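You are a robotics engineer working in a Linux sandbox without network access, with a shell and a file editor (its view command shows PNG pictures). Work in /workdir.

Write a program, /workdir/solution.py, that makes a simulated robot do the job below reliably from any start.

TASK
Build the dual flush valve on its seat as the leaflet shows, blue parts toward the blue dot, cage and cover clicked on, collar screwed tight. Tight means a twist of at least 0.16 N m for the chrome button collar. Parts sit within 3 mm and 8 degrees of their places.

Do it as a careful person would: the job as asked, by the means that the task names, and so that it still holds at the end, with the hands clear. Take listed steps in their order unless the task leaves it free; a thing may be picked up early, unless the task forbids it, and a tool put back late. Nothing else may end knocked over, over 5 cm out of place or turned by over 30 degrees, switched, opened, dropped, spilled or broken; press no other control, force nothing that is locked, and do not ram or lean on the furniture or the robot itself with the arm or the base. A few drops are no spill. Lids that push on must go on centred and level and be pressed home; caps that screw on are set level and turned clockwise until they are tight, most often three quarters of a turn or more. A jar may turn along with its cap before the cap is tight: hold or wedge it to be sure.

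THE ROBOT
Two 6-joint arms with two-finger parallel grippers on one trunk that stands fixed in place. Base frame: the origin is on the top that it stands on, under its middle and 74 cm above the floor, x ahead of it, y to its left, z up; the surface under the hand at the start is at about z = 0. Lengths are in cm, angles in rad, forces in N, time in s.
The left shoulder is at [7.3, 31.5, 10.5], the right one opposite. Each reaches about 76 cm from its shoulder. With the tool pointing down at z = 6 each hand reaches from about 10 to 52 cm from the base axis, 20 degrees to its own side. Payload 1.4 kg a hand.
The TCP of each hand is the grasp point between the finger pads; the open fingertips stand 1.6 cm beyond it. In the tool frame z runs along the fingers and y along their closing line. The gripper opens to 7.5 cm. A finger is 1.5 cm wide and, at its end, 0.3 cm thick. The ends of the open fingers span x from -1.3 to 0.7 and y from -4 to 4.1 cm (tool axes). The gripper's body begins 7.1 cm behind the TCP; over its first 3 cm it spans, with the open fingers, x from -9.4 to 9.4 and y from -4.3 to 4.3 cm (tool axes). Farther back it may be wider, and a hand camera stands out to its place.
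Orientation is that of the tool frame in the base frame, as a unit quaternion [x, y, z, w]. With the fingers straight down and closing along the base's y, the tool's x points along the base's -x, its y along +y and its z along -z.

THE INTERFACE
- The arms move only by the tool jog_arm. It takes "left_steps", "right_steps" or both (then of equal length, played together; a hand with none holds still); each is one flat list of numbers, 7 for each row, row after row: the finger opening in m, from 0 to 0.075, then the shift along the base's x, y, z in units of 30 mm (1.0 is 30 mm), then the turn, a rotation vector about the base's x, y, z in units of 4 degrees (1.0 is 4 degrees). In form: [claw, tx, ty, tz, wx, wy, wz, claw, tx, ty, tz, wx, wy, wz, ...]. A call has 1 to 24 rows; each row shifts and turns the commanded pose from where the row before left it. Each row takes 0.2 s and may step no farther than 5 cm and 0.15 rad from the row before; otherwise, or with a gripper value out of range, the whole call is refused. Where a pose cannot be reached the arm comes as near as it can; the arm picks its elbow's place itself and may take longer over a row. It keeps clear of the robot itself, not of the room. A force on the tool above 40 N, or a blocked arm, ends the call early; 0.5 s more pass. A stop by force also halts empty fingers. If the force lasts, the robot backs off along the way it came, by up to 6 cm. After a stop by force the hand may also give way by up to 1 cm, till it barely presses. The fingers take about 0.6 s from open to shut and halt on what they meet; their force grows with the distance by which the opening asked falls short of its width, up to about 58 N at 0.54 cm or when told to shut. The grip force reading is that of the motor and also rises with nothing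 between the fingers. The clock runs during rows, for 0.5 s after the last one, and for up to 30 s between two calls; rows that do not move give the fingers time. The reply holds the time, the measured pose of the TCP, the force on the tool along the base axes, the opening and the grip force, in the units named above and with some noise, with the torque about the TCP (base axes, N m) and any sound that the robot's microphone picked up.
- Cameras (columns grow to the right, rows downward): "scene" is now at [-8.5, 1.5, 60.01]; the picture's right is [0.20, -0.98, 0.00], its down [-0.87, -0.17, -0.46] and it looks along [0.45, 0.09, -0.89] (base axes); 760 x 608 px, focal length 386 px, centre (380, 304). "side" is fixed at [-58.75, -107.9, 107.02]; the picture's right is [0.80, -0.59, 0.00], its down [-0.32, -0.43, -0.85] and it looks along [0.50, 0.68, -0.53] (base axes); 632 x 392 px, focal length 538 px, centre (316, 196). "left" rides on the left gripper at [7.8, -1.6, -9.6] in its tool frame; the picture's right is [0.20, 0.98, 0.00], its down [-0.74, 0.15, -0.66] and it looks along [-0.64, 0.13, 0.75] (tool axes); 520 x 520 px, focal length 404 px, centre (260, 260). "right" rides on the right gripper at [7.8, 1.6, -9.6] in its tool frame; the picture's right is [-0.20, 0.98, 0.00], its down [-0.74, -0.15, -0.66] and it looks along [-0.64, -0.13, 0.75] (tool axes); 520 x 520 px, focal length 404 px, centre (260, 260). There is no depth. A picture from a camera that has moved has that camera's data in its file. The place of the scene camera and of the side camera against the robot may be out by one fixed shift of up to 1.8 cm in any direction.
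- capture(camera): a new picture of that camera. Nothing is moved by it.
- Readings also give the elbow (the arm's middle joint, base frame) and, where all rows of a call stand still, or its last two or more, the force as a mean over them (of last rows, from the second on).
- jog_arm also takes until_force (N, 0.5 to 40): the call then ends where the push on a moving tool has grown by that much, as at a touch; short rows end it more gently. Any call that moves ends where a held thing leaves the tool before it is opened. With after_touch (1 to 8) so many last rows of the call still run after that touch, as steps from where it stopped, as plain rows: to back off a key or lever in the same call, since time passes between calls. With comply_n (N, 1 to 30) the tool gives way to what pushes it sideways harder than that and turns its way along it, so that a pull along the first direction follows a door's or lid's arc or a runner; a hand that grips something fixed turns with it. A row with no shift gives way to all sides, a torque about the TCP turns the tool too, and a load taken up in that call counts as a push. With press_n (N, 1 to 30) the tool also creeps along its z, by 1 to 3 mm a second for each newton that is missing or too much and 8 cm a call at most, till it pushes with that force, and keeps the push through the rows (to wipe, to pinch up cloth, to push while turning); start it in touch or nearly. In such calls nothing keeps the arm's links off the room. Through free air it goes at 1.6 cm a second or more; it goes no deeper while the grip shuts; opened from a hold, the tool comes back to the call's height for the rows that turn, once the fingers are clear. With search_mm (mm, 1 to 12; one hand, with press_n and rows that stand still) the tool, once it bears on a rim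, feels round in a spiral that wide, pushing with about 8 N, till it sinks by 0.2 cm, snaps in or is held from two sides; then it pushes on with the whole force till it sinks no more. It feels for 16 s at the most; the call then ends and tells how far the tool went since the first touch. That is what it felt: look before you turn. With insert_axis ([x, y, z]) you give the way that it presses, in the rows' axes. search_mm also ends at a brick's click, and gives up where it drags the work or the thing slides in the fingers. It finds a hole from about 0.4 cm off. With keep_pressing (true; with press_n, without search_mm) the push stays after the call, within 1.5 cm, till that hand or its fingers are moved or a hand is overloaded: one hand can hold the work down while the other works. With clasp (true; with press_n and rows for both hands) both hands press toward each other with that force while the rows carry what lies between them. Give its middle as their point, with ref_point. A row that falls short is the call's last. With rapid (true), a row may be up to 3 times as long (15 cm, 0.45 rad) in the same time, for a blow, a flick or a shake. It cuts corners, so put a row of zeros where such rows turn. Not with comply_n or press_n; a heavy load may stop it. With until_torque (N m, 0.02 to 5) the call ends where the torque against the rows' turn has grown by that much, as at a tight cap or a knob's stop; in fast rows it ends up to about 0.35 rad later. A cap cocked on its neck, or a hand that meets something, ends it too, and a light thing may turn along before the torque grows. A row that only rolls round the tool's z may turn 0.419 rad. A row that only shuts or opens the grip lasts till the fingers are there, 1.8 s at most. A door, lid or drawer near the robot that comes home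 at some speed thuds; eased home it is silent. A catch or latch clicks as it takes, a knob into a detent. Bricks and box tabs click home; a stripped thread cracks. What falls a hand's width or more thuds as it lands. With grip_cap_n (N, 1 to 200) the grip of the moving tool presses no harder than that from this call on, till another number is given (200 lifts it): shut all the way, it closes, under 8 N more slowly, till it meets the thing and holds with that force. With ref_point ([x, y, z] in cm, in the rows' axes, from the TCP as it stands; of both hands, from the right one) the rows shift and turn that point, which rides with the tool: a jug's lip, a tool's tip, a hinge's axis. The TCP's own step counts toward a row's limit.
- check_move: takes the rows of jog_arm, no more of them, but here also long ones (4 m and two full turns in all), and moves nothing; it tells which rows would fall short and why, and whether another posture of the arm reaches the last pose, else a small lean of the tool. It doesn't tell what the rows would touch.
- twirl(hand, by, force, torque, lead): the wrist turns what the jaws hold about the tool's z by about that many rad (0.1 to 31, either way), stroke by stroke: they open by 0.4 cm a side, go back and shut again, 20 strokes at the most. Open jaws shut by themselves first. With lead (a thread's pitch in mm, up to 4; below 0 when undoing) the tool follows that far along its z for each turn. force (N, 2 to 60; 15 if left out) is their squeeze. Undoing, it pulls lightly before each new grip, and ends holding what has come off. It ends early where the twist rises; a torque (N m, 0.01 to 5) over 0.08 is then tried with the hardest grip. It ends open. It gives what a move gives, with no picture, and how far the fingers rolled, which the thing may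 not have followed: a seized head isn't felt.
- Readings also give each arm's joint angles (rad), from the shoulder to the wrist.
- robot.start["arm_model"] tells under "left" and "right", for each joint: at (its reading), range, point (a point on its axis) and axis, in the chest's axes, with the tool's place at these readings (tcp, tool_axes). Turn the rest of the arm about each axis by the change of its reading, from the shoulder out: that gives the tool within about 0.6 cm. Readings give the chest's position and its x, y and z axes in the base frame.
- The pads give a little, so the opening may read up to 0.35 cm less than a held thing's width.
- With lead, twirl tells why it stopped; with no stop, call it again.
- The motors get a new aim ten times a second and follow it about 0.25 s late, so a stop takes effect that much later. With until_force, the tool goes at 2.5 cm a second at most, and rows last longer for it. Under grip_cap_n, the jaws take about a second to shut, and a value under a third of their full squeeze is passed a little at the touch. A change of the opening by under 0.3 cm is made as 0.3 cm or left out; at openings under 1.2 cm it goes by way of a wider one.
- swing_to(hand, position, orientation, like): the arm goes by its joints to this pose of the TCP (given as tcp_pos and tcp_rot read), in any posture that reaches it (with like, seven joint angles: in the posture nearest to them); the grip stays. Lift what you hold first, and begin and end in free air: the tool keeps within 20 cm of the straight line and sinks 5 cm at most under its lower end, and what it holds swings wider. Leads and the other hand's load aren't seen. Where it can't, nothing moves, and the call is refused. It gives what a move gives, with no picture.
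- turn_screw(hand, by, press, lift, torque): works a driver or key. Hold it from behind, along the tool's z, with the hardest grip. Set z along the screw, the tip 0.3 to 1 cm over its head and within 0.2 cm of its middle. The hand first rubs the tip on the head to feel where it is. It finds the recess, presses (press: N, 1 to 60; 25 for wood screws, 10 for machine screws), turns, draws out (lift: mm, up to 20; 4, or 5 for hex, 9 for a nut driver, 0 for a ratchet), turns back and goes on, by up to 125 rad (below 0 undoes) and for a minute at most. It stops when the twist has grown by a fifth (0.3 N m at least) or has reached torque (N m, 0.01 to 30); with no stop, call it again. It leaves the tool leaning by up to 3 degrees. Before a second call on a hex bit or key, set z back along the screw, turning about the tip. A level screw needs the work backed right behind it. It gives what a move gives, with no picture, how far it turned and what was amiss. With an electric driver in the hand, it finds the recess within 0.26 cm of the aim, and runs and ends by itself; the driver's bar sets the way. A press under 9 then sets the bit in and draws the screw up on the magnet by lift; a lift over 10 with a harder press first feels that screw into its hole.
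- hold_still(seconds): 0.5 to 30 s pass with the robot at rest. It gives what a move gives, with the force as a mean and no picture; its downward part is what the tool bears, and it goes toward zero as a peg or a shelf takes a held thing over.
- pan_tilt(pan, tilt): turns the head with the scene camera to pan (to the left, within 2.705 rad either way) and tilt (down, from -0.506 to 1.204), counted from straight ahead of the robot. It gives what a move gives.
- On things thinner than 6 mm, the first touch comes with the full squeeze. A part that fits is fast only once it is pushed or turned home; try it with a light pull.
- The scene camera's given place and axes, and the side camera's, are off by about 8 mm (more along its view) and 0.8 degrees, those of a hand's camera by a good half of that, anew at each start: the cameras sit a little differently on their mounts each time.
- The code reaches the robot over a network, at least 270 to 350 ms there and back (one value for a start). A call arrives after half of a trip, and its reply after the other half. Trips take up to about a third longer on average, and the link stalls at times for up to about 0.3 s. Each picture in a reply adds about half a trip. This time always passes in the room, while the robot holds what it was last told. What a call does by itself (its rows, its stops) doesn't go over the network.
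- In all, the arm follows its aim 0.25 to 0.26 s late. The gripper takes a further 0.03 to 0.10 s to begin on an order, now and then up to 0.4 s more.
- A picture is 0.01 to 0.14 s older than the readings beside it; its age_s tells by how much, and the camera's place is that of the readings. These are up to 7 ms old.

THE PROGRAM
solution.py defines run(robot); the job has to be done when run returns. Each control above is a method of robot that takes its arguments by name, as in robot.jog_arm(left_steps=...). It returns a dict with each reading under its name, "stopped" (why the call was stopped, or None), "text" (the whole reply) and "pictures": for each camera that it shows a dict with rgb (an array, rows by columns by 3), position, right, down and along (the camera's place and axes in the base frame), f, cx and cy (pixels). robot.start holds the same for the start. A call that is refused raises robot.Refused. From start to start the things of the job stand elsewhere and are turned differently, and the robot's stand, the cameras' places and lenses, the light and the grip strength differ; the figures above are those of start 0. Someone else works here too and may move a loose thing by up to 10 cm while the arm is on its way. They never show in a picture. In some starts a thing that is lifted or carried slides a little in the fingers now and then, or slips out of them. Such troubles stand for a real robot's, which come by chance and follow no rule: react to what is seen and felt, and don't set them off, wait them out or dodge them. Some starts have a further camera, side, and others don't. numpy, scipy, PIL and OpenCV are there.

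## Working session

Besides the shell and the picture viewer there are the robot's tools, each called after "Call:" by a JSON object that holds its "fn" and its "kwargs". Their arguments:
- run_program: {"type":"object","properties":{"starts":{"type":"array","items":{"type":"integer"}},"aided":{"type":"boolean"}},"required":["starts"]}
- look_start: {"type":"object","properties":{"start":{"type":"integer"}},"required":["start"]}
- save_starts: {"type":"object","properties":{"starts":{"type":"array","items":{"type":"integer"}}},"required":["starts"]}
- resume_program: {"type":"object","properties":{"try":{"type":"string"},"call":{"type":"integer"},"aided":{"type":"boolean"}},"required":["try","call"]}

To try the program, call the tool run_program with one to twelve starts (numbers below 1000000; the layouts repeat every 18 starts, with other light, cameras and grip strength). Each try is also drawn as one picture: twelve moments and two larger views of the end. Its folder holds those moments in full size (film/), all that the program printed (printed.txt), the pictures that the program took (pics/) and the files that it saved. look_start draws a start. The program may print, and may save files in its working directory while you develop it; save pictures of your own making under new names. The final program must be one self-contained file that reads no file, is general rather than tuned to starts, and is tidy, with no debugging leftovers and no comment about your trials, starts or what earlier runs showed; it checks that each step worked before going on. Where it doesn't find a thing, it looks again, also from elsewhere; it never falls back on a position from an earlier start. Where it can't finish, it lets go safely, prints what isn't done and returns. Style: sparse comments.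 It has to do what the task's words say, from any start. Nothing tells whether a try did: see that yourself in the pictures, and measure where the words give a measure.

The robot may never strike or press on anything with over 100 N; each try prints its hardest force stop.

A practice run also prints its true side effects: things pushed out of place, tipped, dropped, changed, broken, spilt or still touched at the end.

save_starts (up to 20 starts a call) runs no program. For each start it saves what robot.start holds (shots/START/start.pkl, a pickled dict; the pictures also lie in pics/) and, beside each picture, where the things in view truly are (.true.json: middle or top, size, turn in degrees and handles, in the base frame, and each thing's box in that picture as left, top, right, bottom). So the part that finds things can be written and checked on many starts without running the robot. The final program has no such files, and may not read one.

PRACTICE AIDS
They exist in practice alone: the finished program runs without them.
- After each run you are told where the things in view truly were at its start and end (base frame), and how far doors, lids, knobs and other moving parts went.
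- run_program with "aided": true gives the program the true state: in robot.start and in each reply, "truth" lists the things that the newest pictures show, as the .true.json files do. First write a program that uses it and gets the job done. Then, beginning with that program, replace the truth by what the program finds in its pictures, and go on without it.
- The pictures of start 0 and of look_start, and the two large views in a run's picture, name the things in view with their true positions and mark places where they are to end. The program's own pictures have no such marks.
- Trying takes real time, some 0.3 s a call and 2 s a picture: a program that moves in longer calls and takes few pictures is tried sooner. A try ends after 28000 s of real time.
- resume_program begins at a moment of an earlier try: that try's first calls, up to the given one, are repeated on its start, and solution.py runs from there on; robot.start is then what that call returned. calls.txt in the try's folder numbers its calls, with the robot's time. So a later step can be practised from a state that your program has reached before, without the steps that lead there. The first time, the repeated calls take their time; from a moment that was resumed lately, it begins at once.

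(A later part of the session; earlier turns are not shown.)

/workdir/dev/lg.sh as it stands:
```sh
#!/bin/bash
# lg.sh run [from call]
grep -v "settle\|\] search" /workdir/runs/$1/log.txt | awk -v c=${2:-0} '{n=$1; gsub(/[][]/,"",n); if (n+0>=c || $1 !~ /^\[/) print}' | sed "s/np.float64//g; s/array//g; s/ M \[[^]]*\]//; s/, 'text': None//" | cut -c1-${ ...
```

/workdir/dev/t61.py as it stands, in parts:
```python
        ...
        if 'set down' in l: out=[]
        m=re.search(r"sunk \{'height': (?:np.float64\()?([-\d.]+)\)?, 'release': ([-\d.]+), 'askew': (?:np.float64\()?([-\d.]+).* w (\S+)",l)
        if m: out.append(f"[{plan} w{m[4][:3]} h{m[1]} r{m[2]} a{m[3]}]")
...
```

View /workdir/runs/068_start110/film.png

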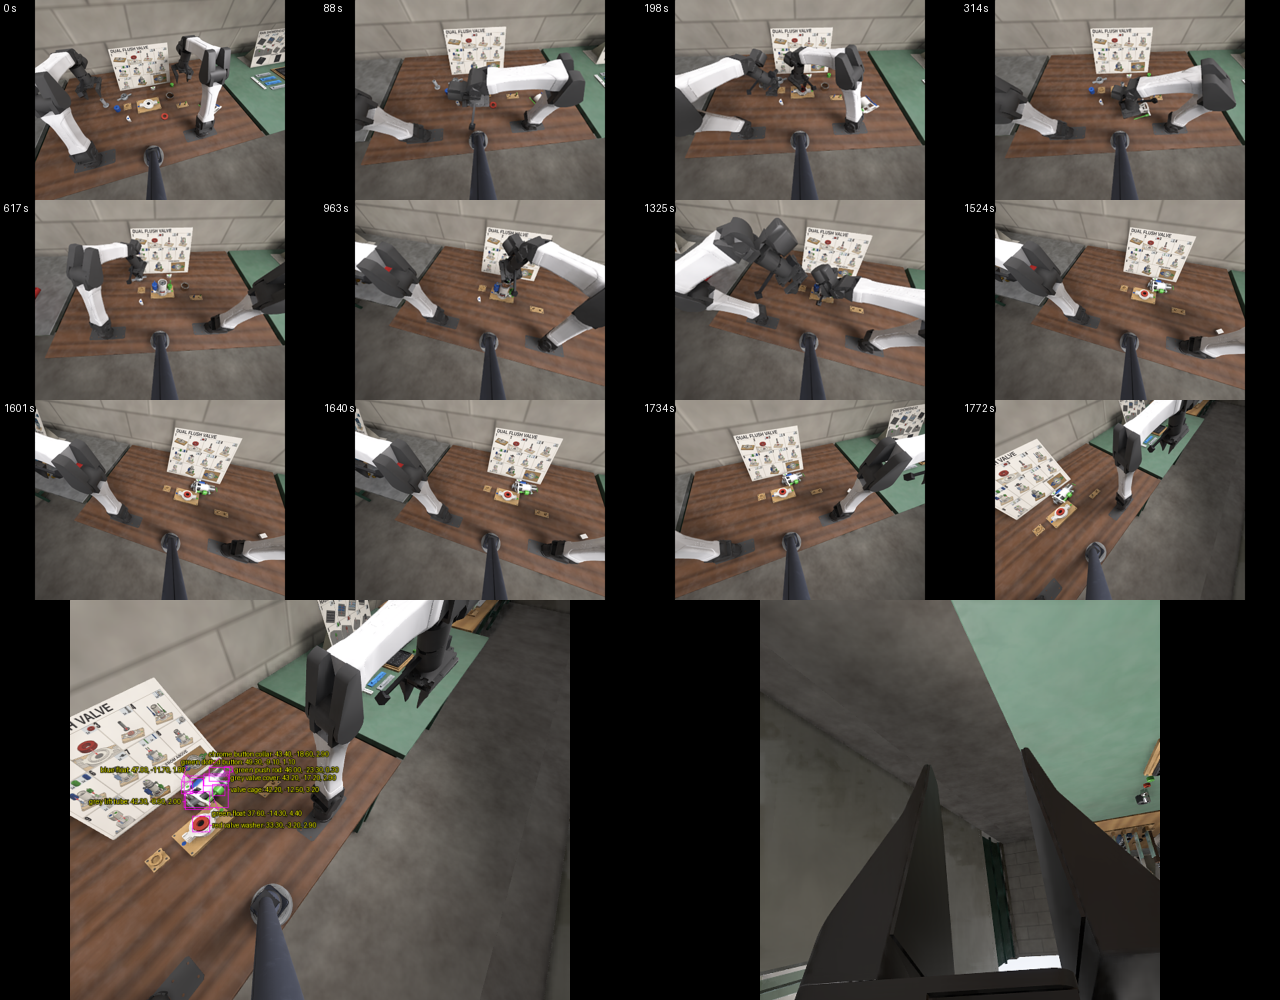

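```bash
cd /workdir && dev/lg.sh 068_start110 140 200 | head -330
```

```text
[141] plan cage left cost 0.4+0.7 tilt 25 tcp z 8.47 at [34.06 39.65  0.  ]  []
[143] inspect cage score 0.58 edges 0.78 302 moved [0.3 1.7 4.0mm 1.4 -0.3 0.3deg] z 0.40
[146]   reach {'crept': ([ 0., -0., -0.])} [-1.7 -0.1 -0.1mm 0.1 0.2 -0.2deg] F [ 0.7 -0.4  0.5] w 7.28
[147]   gripped {}  F [ 0.38 -0.77  1.28] w 5.37
[154] held cage own 0.65/298 0.62/251 base 0.86/48 0.63/312 grip [0.0 -0.1 0.2mm 0.1 0.1 0.1deg] local [-0.8 -0.0 0.4mm -0.4 -0.3 0.1deg]
[154]   hover cage [-1.2 0.1 12.4mm 0.8 0.7 -0.3deg]
[157] held cage own 0.63/295 0.65/273 base 0.86/49 0.64/312 grip [0.1 -0.0 -0.1mm -0.0 -0.0 0.2deg] local [-0.6 -0.3 1.1mm -0.5 -0.3 0.1deg]
[157]   hover cage [-0.3 1.1 -5.4mm 0.6 0.8 -0.4deg]
[160] held cage own 0.62/296 0.65/267 base 0.88/43 0.65/312 grip [0.0 -0.1 0.1mm 0.0 -0.0 0.3deg] local [-0.7 -0.3 1.2mm -0.5 -0.4 0.3deg]
[160]   hover cage [-1.0 0.0 -2.2mm -0.0 0.5 -0.2deg]
[161]   sink {'rows': 23, 'gone': 7.14} [-1.0 -1.0 -71.4mm 0.0 0.0 0.0deg] F [ 3.26 -3.14  1.48] w 5.37
[163] held cage own 0.60/281 0.64/260 base 0.81/90 0.61/258 grip [-0.0 0.0 0.1mm 0.0 0.0 0.0deg] local [-0.2 0.4 0.5mm -0.6 -0.3 0.2deg]
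[163]   hover cage [-1.9 0.2 1.8mm 0.2 0.4 -0.2deg]
[167] held cage own 0.60/281 0.65/254 base 0.79/92 0.62/252 grip [-0.1 0.0 0.1mm 0.0 0.0 -0.0deg] local [-0.4 0.3 0.1mm -0.5 -0.2 0.1deg]
[167]   hover cage [0.4 0.3 0.1mm 0.1 -0.1 -0.1deg]
[168]   sink {'rows': 6, 'gone': 1.08} [-0.4 -0.6 -10.8mm -0.2 -0.1 -0.1deg] F [ 1.94 -1.76  1.82] w 5.37
[169]   sink {'rows': 2, 'gone': 1.07} [-0.5 -0.4 -10.7mm -0.3 -0.2 -0.0deg] F [ 1.68 -1.59  2.69] w 5.37
[169]   sunk {'height': 0.19, 'release': 0.0, 'askew': 0.0}  F [ 1.68 -1.59  2.69] w 5.37
[170]   pressed {'force': 8} [0.5 2.1 -1.8mm 0.2 0.0 0.3deg] F [ 0.29 -0.71  7.99] w 5.37
[171]   pressed {'force': 14} [-0.8 3.1 -3.3mm 0.4 0.3 0.2deg] F [ 0.64 -2.41 11.25] w 5.37
[172]   pressed {'force': 20} [-1.8 3.6 -4.8mm 0.8 0.6 0.1deg] F [-0.04 -2.02 16.71] w 5.37
[173]    REPLY None ['heard: snap']
[173]   pressed {'force': 26} [-3.0 3.8 -8.4mm 1.1 1.1 -0.0deg] F [ 1.41 -1.89 21.02] w 5.37
[178] placed cage own 0.65/209 0.67/257 base 0.88/50 0.64/232
[178]   result cage [0.0 -0.2 0.4mm -0.1 -0.1 -0.0deg]
[178]   result cage [0.0 -0.2 0.4mm -0.1 -0.1 -0.0deg]
[178] ===== blue float 552s
[178] plan blue float left cost 0.3+0.6 tilt 25 tcp z 3.97 at [34.23 19.04 -0.  ]  []
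[180] inspect blue float score 0.56 edges 0.64 125 moved [-1.3 5.2 1.5mm 0.6 -0.2 0.0deg] z 0.15
[183]   reach {'crept': ([ 0., -0.,  0.])} [-0.1 -0.3 0.9mm 0.2 -0.0 -0.1deg] F [0.3 0.4 1.1] w 5.77
[184]   gripped {}  F [-0.38  0.21  0.87] w 3.55
[189] held blue float own 0.45/132 0.42/57 base 0.58/188 0.63/301 grip [0.0 -0.0 -0.1mm -0.0 -0.0 0.0deg] local [-0.7 -1.1 0.1mm -0.2 -0.1 0.0deg]
[189]   hover blue float [1.2 1.7 14.5mm -0.1 0.0 -0.0deg]
[194] held blue float own 0.47/128 0.46/57 base 0.56/182 0.63/298 grip [0.0 -0.0 -0.1mm -0.0 -0.0 0.0deg] local [-0.3 -0.8 1.1mm -0.1 -0.2 0.2deg]
[194]   hover blue float [-0.3 -0.7 -2.7mm -0.2 0.1 -0.0deg]
[195]   sink {'rows': 24, 'gone': 0.73} [-1.0 0.3 -7.3mm -0.9 -1.3 0.0deg] F [ 2.38 -0.93  3.82] w 3.55
[196]    REPLY stopped in row 4 (left hand): it sank and bears again, or is held from two sides; the commanded pose is now the measured one ['the left tool went since the first touch: [0.06, 0.02, -7.
[196]   sink {'rows': 4, 'gone': 7.11} [0.5 -0.5 -71.1mm -0.0 -0.1 0.2deg] F [ 1.14 -0.28  3.1 ] w 3.55
[198] SLIP blue float 0.18 -> 0.18 [0.5 -0.1 -0.4mm 0.0 0.8 -0.0deg]
[198] held blue float own 0.37/116 0.26/12 base 0.50/170 0.60/300 grip [-0.0 -0.0 0.0mm 0.0 0.0 -0.0deg] local [-0.1 0.2 -0.4mm -0.1 0.0 0.1deg]
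[198]   sunk {'height': 0.09, 'release': 0.0, 'askew': 0.07}  F [ 1.14 -0.28  3.1 ] w 3.55
[203] placed blue float own 0.59/88 0.61/22 base 0.68/206 0.65/299
[203]   result blue float [0.4 0.1 0.5mm -0.4 0.3 -0.0deg]
[203] ===== green float 602s
[203] plan green float right cost 0.2+0.7 tilt 20 tcp z 2.39 at [ 48.49 -24.38  -0.  ]  []
[205] inspect green float score 0.79 edges 0.81 101 moved [1.5 -3.4 2.7mm -0.4 -0.7 -0.0deg] z 0.27
[208]   reach {'crept': ([0., 0., 0.])} [-1.0 0.9 0.1mm 0.3 0.1 0.4deg] F [-0.6 -1.   0.2] w 5.23
[209]   gripped {}  F [-0.36 -0.09  0.39] w 2.91
[217] held green float own 0.57/95 0.57/30 base 0.62/260 0.67/266 grip [-0.1 -0.0 0.2mm -0.0 0.1 0.0deg] local [-0.2 -1.1 0.1mm 0.4 -0.3 0.1deg]
[217]   hover green float [-0.8 0.8 10.7mm -0.9 1.3 -0.0deg]
[220] held green float own 0.62/91 0.58/28 base 0.64/240 0.66/263 grip [-0.1 -0.0 0.1mm -0.0 0.0 0.0deg] local [-0.2 -0.6 -0.1mm 0.3 -0.2 0.0deg]
[220]   hover green float [-0.3 -0.1 -3.4mm 0.1 0.3 -0.0deg]
[221]   sink {'rows': 24, 'gone': 7.09} [-0.7 0.8 -70.9mm 0.3 -0.5 0.1deg] F [2.63 1.26 1.52] w 2.91
[222]   sink {'rows': 4, 'gone': 7.78} [-0.6 0.9 -77.8mm 0.5 -0.8 -0.1deg] F [0.95 0.36 2.45] w 2.91
[223]   sink {'rows': 2, 'gone': 7.76} [-0.5 0.8 -77.6mm 0.5 -0.8 -0.1deg] F [1.11 0.24 3.89] w 2.91
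[223]   sunk {'height': 0.04, 'release': 0.0, 'askew': 0.0}  F [1.11 0.24 3.89] w 2.91
[228] placed green float own 0.68/96 0.79/37 base 0.64/254 0.65/241
[228]   result green float [-0.1 0.1 0.2mm -0.1 -0.2 0.0deg]
[228] ===== cover 655s
[228] plan cover left cost 0.6+0.4 tilt 20 tcp z 3.02 at [45.   14.53 -0.  ]  []
[230] inspect cover score 0.61 edges 0.71 350 moved [-1.6 3.3 1.3mm 0.2 -1.5 0.0deg] z 0.13
[233]   reach {'crept': ([ 0., -0.,  0.])} [-0.7 0.4 0.3mm -0.2 -0.0 -0.1deg] F [ 0.4 -0.2  1.5] w 6.95
[234]   gripped {}  F [-0.13  0.71  1.42] w 4.52
[238]    REPLY stopped in row 6 (left hand): the held thing left the tool; the commanded pose is now the measured one ['stopped in row 6 (left hand): the held thing left the tool; the commanded pose i
[238] TROUBLE the left arm stopped short (the cover slipped out)
[250] stray cover [('0.15', [33.8, -2.1, 12.7], 8), ('0.13', [33.6, -2.7, 14.2], 3), ('0.12', [33.8, -1.8, 12.7], 7)]
[252] placed green float own 0.73/80 base 0.56/293 0.65/206
[252]   result green float [-0.4 0.1 0.6mm -0.2 0.7 -0.0deg]
[254] placed blue float own 0.58/36 0.55/85 base 0.56/293 0.65/206
[254]   result blue float [0.4 -0.1 0.4mm -0.0 0.1 -0.0deg]
[260] plan cover left cost 0.8+0.7 tilt 25 tcp z 3.01 at [44.31 15.02 -0.  ]  []
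[263] inspect cover score 0.58 edges 0.70 283 moved [-2.6 1.3 1.2mm -0.5 -0.6 1.1deg] z 0.12
[266]   reach {'crept': ([ 0., -0., -0.])} [0.8 0.3 0.9mm -0.1 0.1 -0.1deg] F [ 1.  -0.2  1.3] w 6.98
[267]   gripped {}  F [-0.61  0.87  1.51] w 4.64
[273] held cover own 0.52/299 0.56/124 base 0.73/77 0.63/216 grip [-0.0 -0.0 0.1mm 0.1 0.0 0.0deg] local [-0.2 -0.2 0.6mm -0.4 -0.2 0.2deg]
[273]   hover cover [1.2 -0.2 14.0mm 0.9 0.1 -0.2deg]
[278] held cover own 0.52/299 0.48/126 base 0.65/77 0.59/205 grip [-0.1 0.0 0.1mm 0.0 -0.0 0.0deg] local [-0.2 -0.5 1.1mm -0.3 -0.0 0.3deg]
[278]   hover cover [-0.1 0.2 -1.6mm -0.1 0.1 -0.3deg]
[279]   sink {'rows': 9, 'gone': 1.96} [-0.5 -0.4 -19.6mm -0.7 -0.7 0.0deg] F [ 3.51 -3.32  2.37] w 4.64
[280]   sink {'rows': 2, 'gone': 1.97} [-0.6 -0.4 -19.7mm -0.7 -0.8 0.0deg] F [ 2.62 -2.04  4.09] w 4.64
[280]   sunk {'height': 0.17, 'release': 0.0, 'askew': 0.0}  F [ 2.62 -2.04  4.09] w 4.64
[281]   pressed {'force': 8} [0.4 1.5 -1.7mm 0.3 0.1 0.3deg] F [ 0.82 -1.14  6.95] w 4.64
[282]   pressed {'force': 14} [-1.3 2.2 -3.6mm 0.8 0.4 0.1deg] F [ 1.13 -0.64 10.71] w 4.64
[283]   pressed {'force': 20} [-1.8 2.5 -4.6mm 1.0 0.6 0.1deg] F [ 2.05 -1.82 17.43] w 4.64
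[284]   pressed {'force': 26} [-2.8 3.9 -7.6mm 1.4 1.0 0.1deg] F [ 1.47 -1.71 20.96] w 4.64
[285]    REPLY None ['heard: snap']
[285]   pressed {'force': 32} [-1.8 4.2 -12.4mm 1.9 1.4 0.0deg] F [ 1.14 -2.28 23.66] w 4.64
[290] placed cover own 0.62/306 0.47/142 base 0.68/78 0.58/162
[290]   result cover [-0.1 -0.0 0.6mm -0.5 -0.2 0.0deg]
[290]   result cover [-0.1 -0.0 0.6mm -0.5 -0.2 0.0deg]
[290] ===== blue push rod 774s
[290] plan blue push rod right cost 0.3+0.5 tilt 25 tcp z 4.17 at [ 28.12 -24.1    0.6 ]  []
[292] inspect blue push rod score 0.55 edges 0.70 33 moved [0.5 -0.1 -0.1mm -0.2 -1.2 0.0deg] z 0.56
[295]   reach {'crept': ([-0.,  0., -0.])} [0.5 0.4 -0.7mm -0.0 0.4 0.1deg] F [-0.1 -0.4  1.4] w 2.78
[296]   gripped {}  F [0.15 0.18 1.  ] w 0.5
[304] held blue push rod own 0.70/51 0.51/17 base 0.56/282 0.58/132 grip [0.0 -0.0 -0.1mm 0.1 0.0 -0.0deg] local [-0.8 -1.8 0.6mm 0.7 -0.6 0.1deg]
[304]   hover blue push rod [1.3 1.8 15.3mm 1.5 -2.4 0.0deg]
[309] held blue push rod own 0.71/49 0.59/17 base 0.55/337 0.61/129 grip [0.0 0.0 -0.1mm 0.0 -0.0 -0.0deg] local [-0.4 -1.2 0.9mm 0.8 -0.6 0.1deg]
[309]   hover blue push rod [-0.4 -0.1 0.9mm -0.4 0.5 -0.0deg]
[310]   sink {'rows': 9, 'gone': 1.09} [-0.2 0.7 -10.9mm 0.2 -0.4 -0.0deg] F [2.76 1.68 3.4 ] w 0.5
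[311]   sink {'rows': 4, 'gone': 1.35} [0.0 0.6 -13.5mm 0.2 -1.3 -1.3deg] F [-1.35 -1.87  6.57] w 0.5
[313] held blue push rod own 0.50/24 0.45/4 base 0.54/368 0.60/120 grip [0.3 0.1 0.0mm -0.3 1.0 0.2deg] local [0.0 0.2 -0.2mm 0.4 -0.3 -0.1deg]
[313]   sunk {'height': 0.0, 'release': 0.0, 'askew': 0.12}  F [-1.35 -1.87  6.57] w 0.5
[318] placed blue push rod own 0.77/44 0.52/18 base 0.55/237 0.59/127
[318]   result blue push rod [0.0 -0.3 -0.4mm 0.5 0.2 0.0deg]
[318] ===== green push rod 838s
[318] plan green push rod right cost 0.3+0.5 tilt 25 tcp z 4.17 at [ 28.18 -28.64   0.61]  []
[320] inspect green push rod score 0.71 edges 0.79 35 moved [0.7 -0.2 -0.0mm -0.3 -1.0 0.0deg] z 0.57
[323]   reach {'crept': ([ 0., -0., -0.])} [-0.1 0.5 -1.4mm 0.2 0.1 0.3deg] F [ 1.  -0.9  0.5] w 2.9
[324]   gripped {}  F [-0.55 -0.26  0.5 ] w 0.52
[329] held green push rod own 0.83/45 0.71/15 base 0.57/349 0.58/136 grip [-0.0 -0.0 -0.0mm 0.1 -0.1 -0.0deg] local [-0.4 -1.1 0.6mm 0.4 -0.6 -0.1deg]
[329]   hover green push rod [1.0 2.0 15.7mm 0.4 -3.1 0.0deg]
[333] held green push rod own 0.77/46 0.65/12 base 0.55/374 0.59/136 grip [0.0 0.0 0.0mm -0.0 0.0 0.0deg] local [-0.4 -1.0 0.8mm 0.4 -0.7 -0.1deg]
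[333]   hover green push rod [-0.3 -0.2 -1.5mm -0.7 0.8 -0.0deg]
[334]   sink {'rows': 8, 'gone': 2.1} [0.4 0.1 -21.0mm 0.0 0.0 0.0deg] F [2.76 2.43 2.36] w 0.52
[335]   sink {'rows': 2, 'gone': 2.12} [0.2 0.0 -21.2mm 0.3 -0.3 -0.1deg] F [2.69 2.42 3.87] w 0.52
[335]   sunk {'height': -0.02, 'release': 0.0, 'askew': 0.0}  F [2.69 2.42 3.87] w 0.52
[340] placed green push rod own 0.79/40 0.81/13 base 0.54/342 0.59/134
[340]   result green push rod [0.5 0.0 -0.2mm 0.8 -2.1 0.0deg]
[340] ===== collar 873s
[340] plan collar right cost 0.3+2.2 tilt 25 tcp z 3.07 at [ 36.8  -18.95  -0.  ]  []
[342] inspect collar score 0.48 edges 0.50 258 moved [1.7 -3.7 1.0mm -0.4 -0.7 -0.0deg] z 0.10
[345]   reach {'crept': ([0., 0., 0.])} [-0.2 -0.9 0.5mm 0.0 0.0 -0.4deg] F [-1.   0.4  1.3] w 7.31
[346]   gripped {}  F [-0.28  0.26  0.31] w 5.61
[351] held collar own 0.43/213 0.61/68 base 0.54/254 0.58/129 grip [-0.3 0.0 0.4mm -0.0 -0.1 0.0deg] local [-1.1 -1.1 0.5mm 0.7 -0.7 0.1deg]
[351]   hover collar [1.1 2.8 14.1mm -0.0 0.9 -0.0deg]
[354] held collar own 0.44/213 0.60/69 base 0.53/255 0.58/129 grip [-0.1 -0.1 0.1mm 0.0 0.0 0.0deg] local [-0.3 -1.1 0.6mm 0.6 -0.7 0.1deg]
[354]   hover collar [-1.2 -0.5 -1.6mm -0.6 0.4 -0.0deg]
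[355]   sink {'rows': 6, 'gone': 1.74} [0.0 -0.1 -17.4mm 0.1 0.1 -0.1deg] F [3.12 2.34 2.24] w 5.61
[357] held collar own 0.49/213 0.59/70 base 0.58/220 0.55/109 grip [-0.0 0.0 0.1mm 0.0 0.0 -0.0deg] local [0.4 -1.3 1.0mm 0.6 -0.4 -0.1deg]
[357]   hover collar [-1.6 -0.0 4.3mm -0.5 0.3 -0.0deg]
[360] held collar own 0.50/213 0.60/69 base 0.57/221 0.55/106 grip [-0.0 0.0 0.1mm 0.0 -0.0 -0.0deg] local [0.0 -0.6 0.8mm 0.5 -0.4 -0.0deg]
[360]   hover collar [0.8 -0.8 2.2mm 0.0 0.3 -0.0deg]
[365] held collar own 0.49/213 0.62/69 base 0.58/222 0.57/106 grip [-0.1 0.0 0.1mm 0.1 0.0 -0.1deg] local [0.0 -0.6 0.9mm 0.3 -0.4 -0.2deg]
[365]   hover collar [0.3 -0.3 2.0mm 0.1 -0.2 0.0deg]
[366]   sink {'rows': 9, 'gone': 1.77} [-0.5 0.4 -17.7mm 0.4 -0.2 -0.1deg] F [3.1  2.11 2.54] w 5.62
[367]   sink {'rows': 3, 'gone': 1.79} [-0.5 0.5 -17.9mm 0.6 -0.5 0.1deg] F [2.17 1.08 4.96] w 5.62
[367]   sunk {'height': 0.51, 'release': 0.0, 'askew': 0.0}  F [2.17 1.08 4.96] w 5.62
[375]   turn {'turned': 24} [-2.0 -0.7 5.9mm 0.1 0.6 0.5deg] F [ 2.4 -0.1  4.7] w 5.57
[376]   turn {'turned': 48} [-1.7 -0.6 5.8mm 0.3 0.5 0.9deg] F [ 0.8 -0.9  4.3] w 5.57
[377]   turn {'turned': 72} [-2.0 -0.7 5.7mm 0.5 0.1 0.5deg] F [ 1.9 -0.3  5.7] w 5.57
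[378]   turn {'turned': 96} [-2.0 -0.4 5.9mm 0.3 0.1 0.9deg] F [-1.6 -2.   2.1] w 5.57
[379]   turn {'turned': 120} [-1.9 -0.0 5.6mm 0.1 0.1 0.8deg] F [-2.3 -3.2  0.8] w 5.57
[380]   turn {'turned': 144} [-2.1 -0.3 5.7mm -0.0 -0.0 1.0deg] F [-2.4 -2.8  0.8] w 5.57
[381]   turn {'turned': 147} [-2.3 -0.1 5.7mm 0.1 -0.1 1.0deg] F [-1.6 -2.3  1.5] w 5.57
[387]   turn {'turned': 171} [-1.8 -0.3 3.5mm 0.2 0.4 0.6deg] F [ 3.1 -0.6  5.3] w 5.64
[388]   turn {'turned': 195} [-1.8 -0.4 3.5mm 0.4 0.4 0.7deg] F [3.  0.2 5.5] w 5.63
[389]   turn {'turned': 219} [-1.5 -0.2 3.4mm 0.3 0.3 0.9deg] F [3.1 0.6 5.1] w 5.63
[390]   turn {'turned': 243} [-1.5 -0.2 3.5mm 0.3 0.2 1.3deg] F [-0.4 -1.4  1.8] w 5.63
[391]   turn {'turned': 267} [-1.1 -0.2 3.4mm 0.1 0.0 1.4deg] F [-1.3 -1.8  1.8] w 5.63
[392]   turn {'turned': 291} [-1.6 -0.3 3.5mm -0.1 -0.3 1.2deg] F [-2.1 -1.9  1.7] w 5.63
[393]   turn {'turned': 294} [-1.6 -0.3 3.4mm -0.2 -0.3 1.1deg] F [-1.  -3.2  1.6] w 5.63
[399]   turn {'turned': 318} [-1.9 -0.6 1.2mm -0.1 0.6 1.0deg] F [3. 0. 5.] w 5.57
[400]   turn {'turned': 342} [-1.9 -0.6 0.9mm 0.2 0.5 0.9deg] F [0.9 0.3 3.8] w 5.57
[401]   turn {'turned': 366} [-2.0 -0.4 0.8mm -0.1 0.3 0.8deg] F [2.5 0.1 3.4] w 5.57
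[402]   turn {'turned': 390} [-2.1 -0.4 0.8mm -0.1 0.2 1.3deg] F [ 0.  -0.9  1.4] w 5.57
[403]   turn {'turned': 414} [-2.2 0.0 0.7mm -0.3 -0.1 1.1deg] F [-0.1 -2.4  0. ] w 5.57
[404]   turn {'turned': 438} [-2.1 -0.2 0.8mm -0.3 -0.1 1.4deg] F [-0.3 -2.4  1.1] w 5.57
[405]   turn {'turned': 441} [-2.2 -0.1 0.6mm -0.4 -0.1 1.5deg] F [-0.5 -3.6  0. ] w 5.57
[411]   turn {'turned': 465} [-1.6 0.5 1.3mm -0.1 0.6 1.0deg] F [ 2.5 -0.3  4. ] w 5.64
[412]   turn {'turned': 489} [-1.3 0.6 1.0mm 0.2 0.4 0.9deg] F [ 2.5 -0.2  5.1] w 5.64
[413]   turn {'turned': 513} [-1.3 0.3 1.2mm 0.3 0.1 1.0deg] F [2.6 0.3 4.9] w 5.64
[414]   turn {'turned': 537} [-1.1 0.1 1.2mm 0.3 -0.2 1.0deg] F [ 0.  -1.8  0.8] w 5.64
[415]   turn {'turned': 561} [-1.2 -0.1 1.1mm -0.1 -0.4 1.1deg] F [ 0.1 -2.2  2. ] w 5.64
[416]   turn {'turned': 585} [-1.3 -0.5 1.1mm -0.5 -0.4 1.1deg] F [-1.4 -3.6  1.3] w 5.64
[417]   turn {'turned': 588} [-1.4 -0.6 1.2mm -0.5 -0.4 1.0deg] F [-0.2 -2.6  1.9] w 5.64
[423]   turn {'turned': 612} [-1.8 1.2 1.6mm 0.4 0.0 0.9deg] F [1.7 0.7 4.3] w 5.57
[424]   turn {'turned': 636} [-1.4 1.0 1.8mm 0.3 -0.3 0.8deg] F [2.4 0.  5.4] w 5.57
[425]   turn {'turned': 660} [-0.7 0.7 1.6mm 0.2 -0.3 1.2deg] F [ 1.3 -0.6  4. ] w 5.57
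[426]   turn {'turned': 684} [-0.3 0.5 1.6mm -0.0 -0.6 1.1deg] F [-1.  -2.5  0.7] w 5.57
[427]   turn {'turned': 708} [-0.2 -0.1 1.5mm -0.3 -0.4 1.0deg] F [-0.1 -2.1  1.1] w 5.57
[428]   turn {'turned': 732} [-0.7 -0.5 1.4mm -0.9 -0.3 1.3deg] F [-2.  -4.6 -0.1] w 5.57
[429]   turn {'turned': 735} [-0.8 -0.7 1.5mm -0.7 -0.4 1.1deg] F [-0.3 -2.6  1.4] w 5.57
[435]   turn {'turned': 759} [-1.9 0.9 0.5mm -0.0 -0.0 0.8deg] F [3.9 0.9 3.4] w 5.66
[436]   turn {'turned': 783} [-1.4 1.2 0.3mm 0.0 0.1 1.0deg] F [2.7 0.8 3.6] w 5.66
[437]   turn {'turned': 807} [-0.8 0.9 0.1mm 0.2 -0.3 1.2deg] F [2.1 1.2 2.8] w 5.66
[438]   turn {'turned': 831} [-0.2 0.4 0.5mm 0.0 -0.3 1.2deg] F [-0.4 -2.9  0.7] w 5.66
[439]   turn {'turned': 855} [-0.2 0.0 0.3mm -0.4 -0.1 1.0deg] F [-1.  -2.1  0.9] w 5.66
[440]   turn {'turned': 879} [-0.7 -0.5 0.2mm -0.7 -0.4 1.0deg] F [ 0.1 -3.3  1.7] w 5.66
[441]   turn {'turned': 882} [-0.7 -0.6 0.1mm -0.8 -0.4 1.1deg] F [-0.2 -2.9  0.2] w 5.66
[447]   turn {'turned': 906} [-2.3 0.9 0.1mm -0.0 0.1 0.8deg] F [4.5 1.1 6. ] w 5.59
[448]   turn {'turned': 930} [-1.6 0.6 -0.1mm 0.0 -0.0 0.5deg] F [2.7 0.  4.4] w 5.58
[449]   turn {'turned': 954} [-1.2 0.4 -0.3mm 0.2 -0.2 0.8deg] F [ 2.8 -0.3  1.8] w 5.58
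[450]   turn {'turned': 978} [-0.8 0.4 -0.1mm -0.1 -0.2 1.0deg] F [ 0.  -1.6  0.3] w 5.58
[451]   turn {'turned': 1002} [-0.7 -0.2 -0.0mm -0.2 -0.3 1.1deg] F [-0.1 -2.2  1. ] w 5.58
[452]   turn {'turned': 1026} [-1.3 -0.3 -0.2mm -0.5 -0.4 0.9deg] F [ 0.7 -3.1  1. ] w 5.58
[453]   turn {'turned': 1029} [-1.2 -0.3 -0.3mm -0.7 -0.2 0.9deg] F [-0.9 -4.3  0.6] w 5.58
[459]   turn {'turned': 1053} [-2.3 1.5 0.2mm 0.1 0.0 1.0deg] F [2.4 0.6 4.4] w 5.64
[460]   turn {'turned': 1077} [-1.4 1.4 0.3mm 0.2 -0.1 1.0deg] F [2.7 1.2 4.9] w 5.64
[461]   turn {'turned': 1101} [-0.5 1.0 0.1mm 0.1 -0.7 2.4deg] F [2.6 0.  1.8] w 5.64
[462]   turn {'turned': 1107} [-1.7 -0.1 -0.3mm -0.5 -0.1 1.6deg] F [-0.4 -2.1  0. ] w 5.61
[463]   turn {'turned': 1113} [-1.6 0.0 -0.4mm -0.8 -0.1 2.3deg] F [ 0.  -3.5  0.2] w 5.59
[464]   turn {'turned': 1119} [-2.2 -0.8 -0.7mm -0.9 0.1 2.8deg] F [-0.3 -2.5  0.9] w 5.64
[465]   turn {'turned': 1125} [-4.8 -1.6 -0.7mm -0.9 0.5 2.2deg] F [ 0.2 -2.5  0. ] w 5.65
[471] placed collar own 0.45/263 base 0.60/134
[471]   result collar [0.1 -0.0 -0.1mm 0.6 -0.5 0.0deg]
[471] ===== blue button 1186s
[471] plan blue button right cost 1.0+1.5 tilt 30 tcp z 3.20 at [25.55 11.19  0.  ]  []
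[473] inspect blue button score 0.72 edges 0.77 94 moved [-3.1 0.8 2.5mm -0.7 -0.0 0.1deg] z 0.25
[476]   reach {'crept': ([-0.,  0.,  0.])} [1.3 -1.4 -0.4mm 0.1 0.0 -0.2deg] F [-0.4 -0.2  0.7] w 4.2
[477]   gripped {}  F [-0.29 -1.14  0.89] w 1.89
[483] SLIP blue button 0.24 -> 0.25 [-0.4 0.0 -5.0mm 0.7 20.8 -0.8deg]
[483] held blue button own 0.26/27 0.19/26 base 0.61/98 0.60/57 grip [0.6 -0.2 0.0mm 1.1 2.2 -0.2deg] local [1.1 -3.1 0.8mm 0.5 -0.2 -0.2deg]
[483]   hover blue button [-2.8 3.5 27.6mm -3.0 23.2 -0.1deg]
[490] VIEW [0.39, 0.39, 0.39, 0.39] [-2.2 -1.0 -0.9mm -0.3 -0.2 0.7deg]
[490] SLIP blue button 0.18 -> 0.23 [-9.9 2.0 -4.2mm -0.3 13.2 2.4deg]
[490] held blue button own 0.30/55 0.11/10 base 0.37/68 0.66/58 grip [-0.7 -0.3 1.1mm 0.5 0.5 1.0deg] local [2.5 -0.5 0.5mm 0.4 0.2 -0.7deg]
[490]   hover blue button [2.6 -0.8 10.2mm 2.1 13.4 -1.4deg]
[504] SLIP blue button 0.27 -> 0.27 [-1.9 0.3 -5.4mm 0.6 -0.8 2.2deg]
[504] held blue button own 0.33/60 0.22/8 base 0.45/111 0.64/58 grip [0.4 -0.0 -0.4mm 0.3 0.3 0.6deg] local [1.0 -1.0 0.2mm 0.3 -0.5 -0.2deg]
[504]   hover blue button [-3.2 1.6 5.1mm 2.9 -0.1 -2.4deg]
[509] VIEW [0.32, 0.43] [-2.7 -0.0 0.0mm -0.4 0.3 0.9deg]
[509] held blue button own 0.39/66 0.17/7 base 0.46/98 0.65/58 grip [0.1 -0.1 -0.2mm 0.4 -0.1 0.2deg] local [2.7 -1.9 0.5mm 0.4 -0.3 -0.9deg]
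[509]   hover blue button [-3.4 -0.7 12.3mm -0.4 -2.4 -0.5deg]
[513] VIEW [0.32, 0.39, 0.32, 0.4] [-0.4 0.1 1.4mm -0.3 1.0 0.6deg]
[513] held blue button own 0.41/64 0.13/6 base 0.42/94 0.64/58 grip [-0.2 -0.0 0.3mm -0.1 0.2 -0.1deg] local [3.1 -1.8 0.5mm 0.4 0.1 -1.1deg]
[513]   hover blue button [-2.0 -1.5 12.8mm -0.4 -0.5 0.3deg]
[517] VIEW [0.29, 0.41] [-3.3 -1.0 -0.7mm -0.3 -0.1 1.3deg]
[517] held blue button own 0.42/65 0.30/5 base 0.43/97 0.64/58 grip [-0.3 -0.1 0.4mm -0.0 -0.1 -0.2deg] local [3.6 -1.7 0.6mm 0.3 0.2 -1.3deg]
[517]   hover blue button [-1.3 -1.4 12.4mm -0.2 0.5 0.9deg]
[519] TROUBLE the blue button cannot be lined up
[522]    REPLY None ['heard: pop, thud']
[524] SLIP blue button 0.01 -> 0.16 [11.1 -5.2 19.1mm 1.4 2.7 -2.8deg]
[527]   sink {'rows': 9, 'gone': 0.38} [-0.3 0.1 -3.8mm 0.2 0.1 0.0deg] F [-0.18 -0.22  3.35] w 1.88
[527]   set down {} [-0.7 -0.4 12.1mm -0.1 -0.2 -0.1deg] F [-0.18 -0.22  3.35] w 1.88
[541] VIEW [0.24, 0.18, 0.24, 0.07] [-0.2 1.3 2.7mm -0.4 0.6 0.0deg]
[541] VIEW [0.23, 0.07, 0.23, 0.07] [0.2 0.6 -2.4mm -0.4 0.1 0.1deg]
[541] stray blue button [('0.18', [32.7, -1.8, 15.7], 2), ('0.18', [33.0, -1.6, 17.4], 22), ('0.14', [32.5, -1.6, 16.9], 12)]
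[554] inspect blue button score 0.52 edges 0.48 48 moved [-5.0 13.1 11.1mm 10.7 -25.9 -8.1deg] z 1.03
[554] plan blue button right cost 2.0+2.2 tilt -180 tcp z 1.10 at [ 46.62 -16.56   1.03] RESCUE []
[556] inspect blue button score 0.41 edges 0.31 65 moved [-6.4 -2.7 14.8mm 1.6 -9.2 -3.0deg] z 2.51
[558] inspect blue button score 0.50 edges 0.35 61 moved [1.2 1.5 -9.9mm -1.2 13.7 5.2deg] z 1.51
[558] plan blue button right cost 2.0+2.2 tilt -180 tcp z 1.10 at [ 46.1  -16.69   1.51] RESCUE []
[560] inspect blue button score 0.44 edges 0.40 78 moved [-4.5 0.2 11.4mm -3.5 19.4 1.4deg] z 2.65
[562] inspect blue button score 0.47 edges 0.35 61 moved [3.0 0.2 -10.2mm 4.4 -19.1 -0.5deg] z 1.64
[562] plan blue button right cost 2.0+2.2 tilt -180 tcp z 1.10 at [ 45.94 -16.65   1.64] RESCUE []
[564] inspect blue button score 0.60 edges 0.44 26 moved [92.7 -60.4 3.9mm 69.1 46.6 27.2deg] z 2.03
[566] inspect blue button score 0.57 edges 0.60 31 moved [-6.8 1.1 0.1mm -22.5 114.8 106.9deg] z 2.04
[566] TROUBLE no grasp brings the blue button to its place
[579] inspect blue button score 0.52 edges 0.51 51 moved [-1.3 14.8 6.8mm 5.4 -6.8 -4.6deg] z 0.60
[579] plan blue button right cost 1.0+2.2 tilt -180 tcp z 1.10 at [ 47.03 -16.51   0.6 ] RESCUE []
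[581] inspect blue button score 0.69 edges 0.59 22 moved [73.1 -82.6 -5.3mm 22.9 -0.9 158.6deg] z 0.07
[583] inspect blue button score 0.71 edges 0.68 34 moved [3.1 21.9 19.6mm 175.3 -16.2 -30.4deg] z 2.03
[583] TROUBLE no grasp brings the blue button to its place
[596] inspect blue button score 0.34 edges 0.21 68 moved [-0.5 14.4 0.2mm 4.2 -0.3 7.2deg] z 2.23
[596] plan blue button right cost 1.0+2.0 tilt -170 tcp z -0.22 at [ 45.94 -17.04   2.23] RESCUE []
[598] inspect blue button score 0.31 edges 0.23 106 moved [-8.4 -11.2 12.3mm 64.9 -64.6 -61.2deg] z 3.46
[598] TROUBLE the blue button is not where it was seen
[611] inspect blue button score 0.46 edges 0.37 53 moved [-3.7 15.0 9.7mm 4.9 -27.3 1.2deg] z 0.89
[611] plan blue button right cost 1.0+2.2 tilt -180 tcp z 1.10 at [ 46.82 -16.63   0.89] RESCUE []
[613] inspect blue button score 0.33 edges 0.31 47 moved [42.7 7.5 21.7mm 85.1 -127.9 14.8deg] z 3.06
[613] TROUBLE the blue button is not where it was seen
[626] inspect blue button score 0.46 edges 0.43 50 moved [1.7 12.9 4.1mm 6.3 -19.9 -5.9deg] z 0.33
[626] plan blue button right cost 1.0+2.2 tilt -180 tcp z 1.10 at [ 48.07 -17.35   0.33] RESCUE []
[628] inspect blue button score 0.38 edges 0.21 91 moved [2.7 -0.4 3.6mm 7.8 -16.6 0.7deg] z 0.69
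[630] inspect blue button score 0.50 edges 0.35 46 moved [-1.8 -1.2 -6.7mm -2.3 -13.9 -1.8deg] z 0.02
[630] plan blue button right cost 2.0+2.2 tilt -180 tcp z 1.10 at [ 48.17 -17.52   0.02] RESCUE []
[632] inspect blue button score 0.48 edges 0.45 57 moved [-10.2 -2.8 19.9mm 9.2 -24.3 -1.2deg] z 2.01
[634] inspect blue button score 0.45 edges 0.38 44 moved [-6.9 2.7 -16.2mm 4.2 -16.5 1.3deg] z 0.40
[634] plan blue button right cost 1.0+2.0 tilt -90 tcp z 0.45 at [ 46.45 -17.52   0.4 ] RESCUE []
[636] inspect blue button score 0.39 edges 0.19 32 moved [-43.0 76.7 16.4mm -40.3 -55.5 -86.6deg] z 2.04
[638] inspect blue button score 0.46 edges 0.33 34 moved [67.2 -82.4 -8.0mm 81.7 105.0 38.3deg] z 1.24
[638] plan blue button right cost 1.0+2.2 tilt -180 tcp z 1.10 at [ 48.87 -18.1    1.24] RESCUE []
[640] inspect blue button score 0.78 edges 0.74 22 moved [61.5 -70.6 -6.3mm -72.7 18.3 146.5deg] z 0.61
[640] TROUBLE the blue button does not stay in one place
[644] inspect blue button score 0.78 edges 0.77 21 moved [3.9 4.3 4.6mm -0.8 -23.2 10.3deg] z 1.07
[644] TROUBLE no grasp brings the blue button to its place
[657] inspect blue button score 0.45 edges 0.43 46 moved [-5.7 11.2 10.1mm 7.0 -27.2 2.0deg] z 0.93
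[657] plan blue button right cost 1.0+2.2 tilt -180 tcp z 1.10 at [ 47.29 -17.11   0.93] RESCUE []
[659] inspect blue button score 0.78 edges 0.62 26 moved [76.9 -77.3 -2.9mm -73.2 0.2 144.9deg] z 0.64
[661] inspect blue button score 0.79 edges 0.79 20 moved [7.1 0.2 -3.8mm 2.7 -0.8 6.9deg] z 0.26
[661] TROUBLE no grasp brings the blue button to its place
[665] end 1581s
```

```bash
cd /workdir && ls runs/068_start110/o04[7-9]* runs/068_start110/o05[0-3]*; grep -n "^\[4[789]\|^\[5[012]" runs/068_start110/log.txt | sed "s/np.float64//g; s/array//g" | grep settle | cut -c1-220; sed -n 470,526p runs/068_start110/calls.txt | cut -c1-150; cat dev/cat.py dev/sv.py
```

```text
runs/068_start110/o0471_placed_collar.jpg
runs/068_start110/o0473_inspect_blue_button.jpg
runs/068_start110/o0483_held_blue_button.jpg
runs/068_start110/o0490_held_blue_button.jpg
runs/068_start110/o0504_held_blue_button.jpg
runs/068_start110/o0509_held_blue_button.jpg
runs/068_start110/o0513_held_blue_button.jpg
runs/068_start110/o0517_held_blue_button.jpg
290:[484]   settle {'q': ([ 4.8,  3.5,  3.4, -2. , -1.8,  1.2])} [-1.6 1.6 -2.4mm -0.1 0.2 0.3deg] F [1.9 1.4 0.5] M [-0.02  0.08  0.03] w 1.89
291:[485]   settle {'q': ([ 3.7, -3.2,  6.9,  0.3,  1.3,  0.7])} [-1.7 -0.5 -1.2mm -0.2 0.1 0.1deg] F [0.5 1.2 0.1] M [-0.01  0.04 -0.01] w 1.89
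292:[486]   settle {'q': ([-1.2,  2.8, -3.8,  2.1, -4.6, -3.2])} [0.1 0.5 -0.2mm -0.1 0.2 0.2deg] F [1.2 1.3 0.3] M [-0.03  0.03  0.02] w 1.89
293:[487]   settle {'q': ([ 0.1,  3.7, -3.3,  6.8,  0. , -0.9])} [-0.3 -0.5 -0.8mm -0.4 0.2 0.0deg] F [ 1.1  1.  -0.1] M [-0.02  0.02  0.01] w 1.89
294:[488]   settle {'q': ([1.4, 1.4, 0.6, 1.7, 3.8, 1.9])} [-0.2 -0.4 -0.6mm -0.2 -0.0 -0.1deg] F [1.5 1.4 0.6] M [-0.04  0.03  0.04] w 1.89
299:[491]   settle {'q': ([ -0.6,  -5.6,   2.5, -24.2,  -0.4,  -8.5])} [1.5 2.3 3.9mm 1.0 -0.6 0.2deg] F [0.8 0.4 2.4] M [-0.07  0.02  0.04] w 1.89
300:[492]   settle {'q': ([-1.5, -7.1, -3.1, -6.7, -4.5,  1.6])} [0.6 1.4 3.9mm 1.0 -0.2 0.1deg] F [ 0.1 -0.2  2. ] M [-0.04  0.    0.03] w 1.89
301:[493]   settle {'q': ([ 4.5,  0.5, -6.6, -3.7,  9.4, -0.1])} [0.2 1.7 3.6mm 0.4 -0.6 -0.1deg] F [0.2 0.  1.2] M [-0.04  0.02 -0.01] w 1.89
302:[494]   settle {'q': ([  1.4,   0.2,  -1.6, -13.2,   4.3,   1.3])} [0.9 2.1 2.4mm 0.8 -0.5 -0.1deg] F [-1.4 -1.4  1.5] M [-0.04  0.01  0.04] w 1.89
303:[495]   settle {'q': ([ -1. ,  -1.8,   2.1, -19.2,  -1.5,  -5.5])} [1.3 2.1 2.0mm 0.7 -0.4 0.1deg] F [ 0.6 -0.5  2.7] M [0.03 0.04 0.03] w 1.89
304:[496]   settle {'q': ([ 0. , -3.4, -2.1, -5.4, -3. , -1.2])} [0.2 1.4 2.3mm 0.6 -0.1 0.2deg] F [-0.4  1.3  2.4] M [-0.07  0.02  0.05] w 1.89
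305:[497]   settle {'q': ([ 0.6, -1.3, -3.4, -3.3, -0.9,  4.8])} [0.2 1.6 1.9mm 0.7 -0.1 -0.0deg] F [0.9 0.5 3.4] M [-0.07  0.03  0.04] w 1.89
306:[498]   settle {'q': ([  2.6,  -5.2,   7.3, -19.4,   4. ,  -3.9])} [0.2 1.2 1.8mm 0.6 -0.6 0.1deg] F [-0.4  1.   2.8] M [-0.05  0.01  0.07] w 1.89
307:[499]   settle {'q': ([ -1.2,  -4.6,   2.2, -10.9,  -4.8,  -5.4])} [0.5 1.1 1.6mm 0.5 -0.2 0.3deg] F [0.2 1.4 2.5] M [-0.02  0.01  0.01] w 1.89
308:[500]   settle {'q': ([ 0.9,  1.5, -5.9,  1.5,  0.9,  2.6])} [0.2 1.2 1.5mm 0.3 -0.1 -0.0deg] F [0.7 0.5 3.5] M [-0.06  0.02  0.05] w 1.89
309:[501]   settle {'q': ([-0.4, -1.6, -1.3, -4.3, -0.3,  4. ])} [0.4 0.9 1.5mm 0.6 -0.1 -0.1deg] F [1.1 2.  4. ] M [-0.02  0.03  0.06] w 1.89
310:[502]   settle {'q': ([  1.4,  -2.7,   4.6, -14.6,   2.8,  -1.6])} [0.4 1.1 1.2mm 0.5 -0.4 -0.0deg] F [0.8 1.1 2.8] M [-0.06  0.05  0.07] w 1.89
314:[505]   settle {'q': ([ 6.6, -4.5, -6.5,  0.2,  9.9,  4.9])} [-0.8 1.5 4.7mm 0.7 -0.6 -0.2deg] F [-2.5  0.7  5.5] M [0.03 0.1  0.05] w 1.89
315:[506]   settle {'q': ([ 1.4, -7.4, -6.9,  0.6, -3.4, -6.7])} [-0.2 1.3 4.8mm 0.4 -0.2 0.4deg] F [-2.6  0.3  5.9] M [0.02 0.05 0.05] w 1.89
319:[510]   settle {'q': ([  7.4, -13. ,   0.6, -14.9,   9.6, -14.9])} [-0.6 1.4 7.1mm 0.5 -1.1 0.4deg] F [-4.5  0.   6.9] M [0.02 0.05 0.05] w 1.89
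323:[514]   settle {'q': ([  6.8, -10.8,  -5.4,  -8.5,  12.8,  -8.5])} [-0.1 1.3 8.0mm 0.6 -1.1 0.1deg] F [-2.1 -0.5  6.2] M [ 0.01 -0.02  0.04] w 1.89
327:[518]   settle {'q': ([  6.7, -11.4,  -6.6,  -4.2,  11.6,  -7. ])} [-0.4 1.1 8.0mm 0.6 -1.0 0.1deg] F [-2.1 -1.3  6.4] M [0.   0.01 0.02] w 1.89
470 1259.8 s jog_arm
471 1260.1 s capture
472 1264.9 s jog_arm
473 1265.3 s capture
474 1267.5 s jog_arm
475 1269.5 s jog_arm
476 1272.0 s jog_arm
477 1274.8 s jog_arm
478 1277.0 s jog_arm
479 1280.3 s jog_arm
480 1286.0 s jog_arm
481 1288.0 s jog_arm
482 1288.4 s capture
483 1288.8 s capture
484 1295.0 s jog_arm
485 1297.0 s jog_arm
486 1299.0 s jog_arm
487 1301.0 s jog_arm
488 1303.0 s jog_arm
489 1303.3 s capture
490 1303.8 s capture
491 1310.6 s jog_arm
492 1312.7 s jog_arm
493 1314.7 s jog_arm
494 1316.9 s jog_arm
495 1318.9 s jog_arm
496 1321.0 s jog_arm
497 1323.0 s jog_arm
498 1325.0 s jog_arm
499 1327.0 s jog_arm
500 1329.0 s jog_arm
501 1331.1 s jog_arm
502 1333.1 s jog_arm
503 1333.4 s capture
504 1333.9 s capture
505 1337.0 s jog_arm
506 1339.0 s jog_arm
507 1340.6 s jog_arm
508 1341.0 s capture
509 1341.5 s capture
510 1344.6 s jog_arm
511 1346.2 s jog_arm
512 1346.5 s capture
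513 1347.0 s capture
514 1350.3 s jog_arm
515 1352.0 s jog_arm
516 1352.3 s capture
517 1352.8 s capture
518 1355.9 s jog_arm
519 1357.6 s jog_arm
520 1358.8 s jog_arm
521 1360.0 s jog_arm
522 1366.0 s jog_arm
523 1370.0 s jog_arm
524 1370.4 s capture
525 1372.7 s jog_arm
526 1374.4 s jog_arm
import sys,glob,cv2,numpy as np
run=sys.argv[1]; ims=[]
for c in sys.argv[2:]:
    for f in sorted(glob.glob(f'/workdir/runs/{run}/o{int(c):04d}_*.jpg')): ims.append(cv2.imread(f))
tiles=[]
for im in ims: tiles+=[im[:,k:k+780] for k in range(0,im.shape[1],780)]
while len(tiles)%2: tiles.append(np.zeros_like(tiles[0]))
cv2.imwrite('/workdir/v/a.jpg',np.vstack([np.hstack(tiles[k:k+2]) for k in range(0,len(tiles),2)]),[cv2.IMWRITE_JPEG_QUALITY,85])
exec(open('/workdir/dev/replay.py').read())
run=sys.argv[1]
ims=[cv2.imread(pic_of(run,int(c)))[:520,:760] for c in sys.argv[2:]]
ims=[cv2.copyMakeBorder(i,0,520-i.shape[0],0,760-i.shape[1],0) for i in ims]
if len(ims)%2: ims.append(0*ims[0])
cv2.imwrite('/workdir/v/a.jpg',np.vstack([np.hstack(ims[k:k+2]) for k in range(0,len(ims),2)]))
```

```bash
cd /workdir && python3 dev/cat.py 068_start110 483 490 && cp v/a.jpg v/b.jpg && python3 dev/cat.py 068_start110 473 517
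```

```text
(no output)
```

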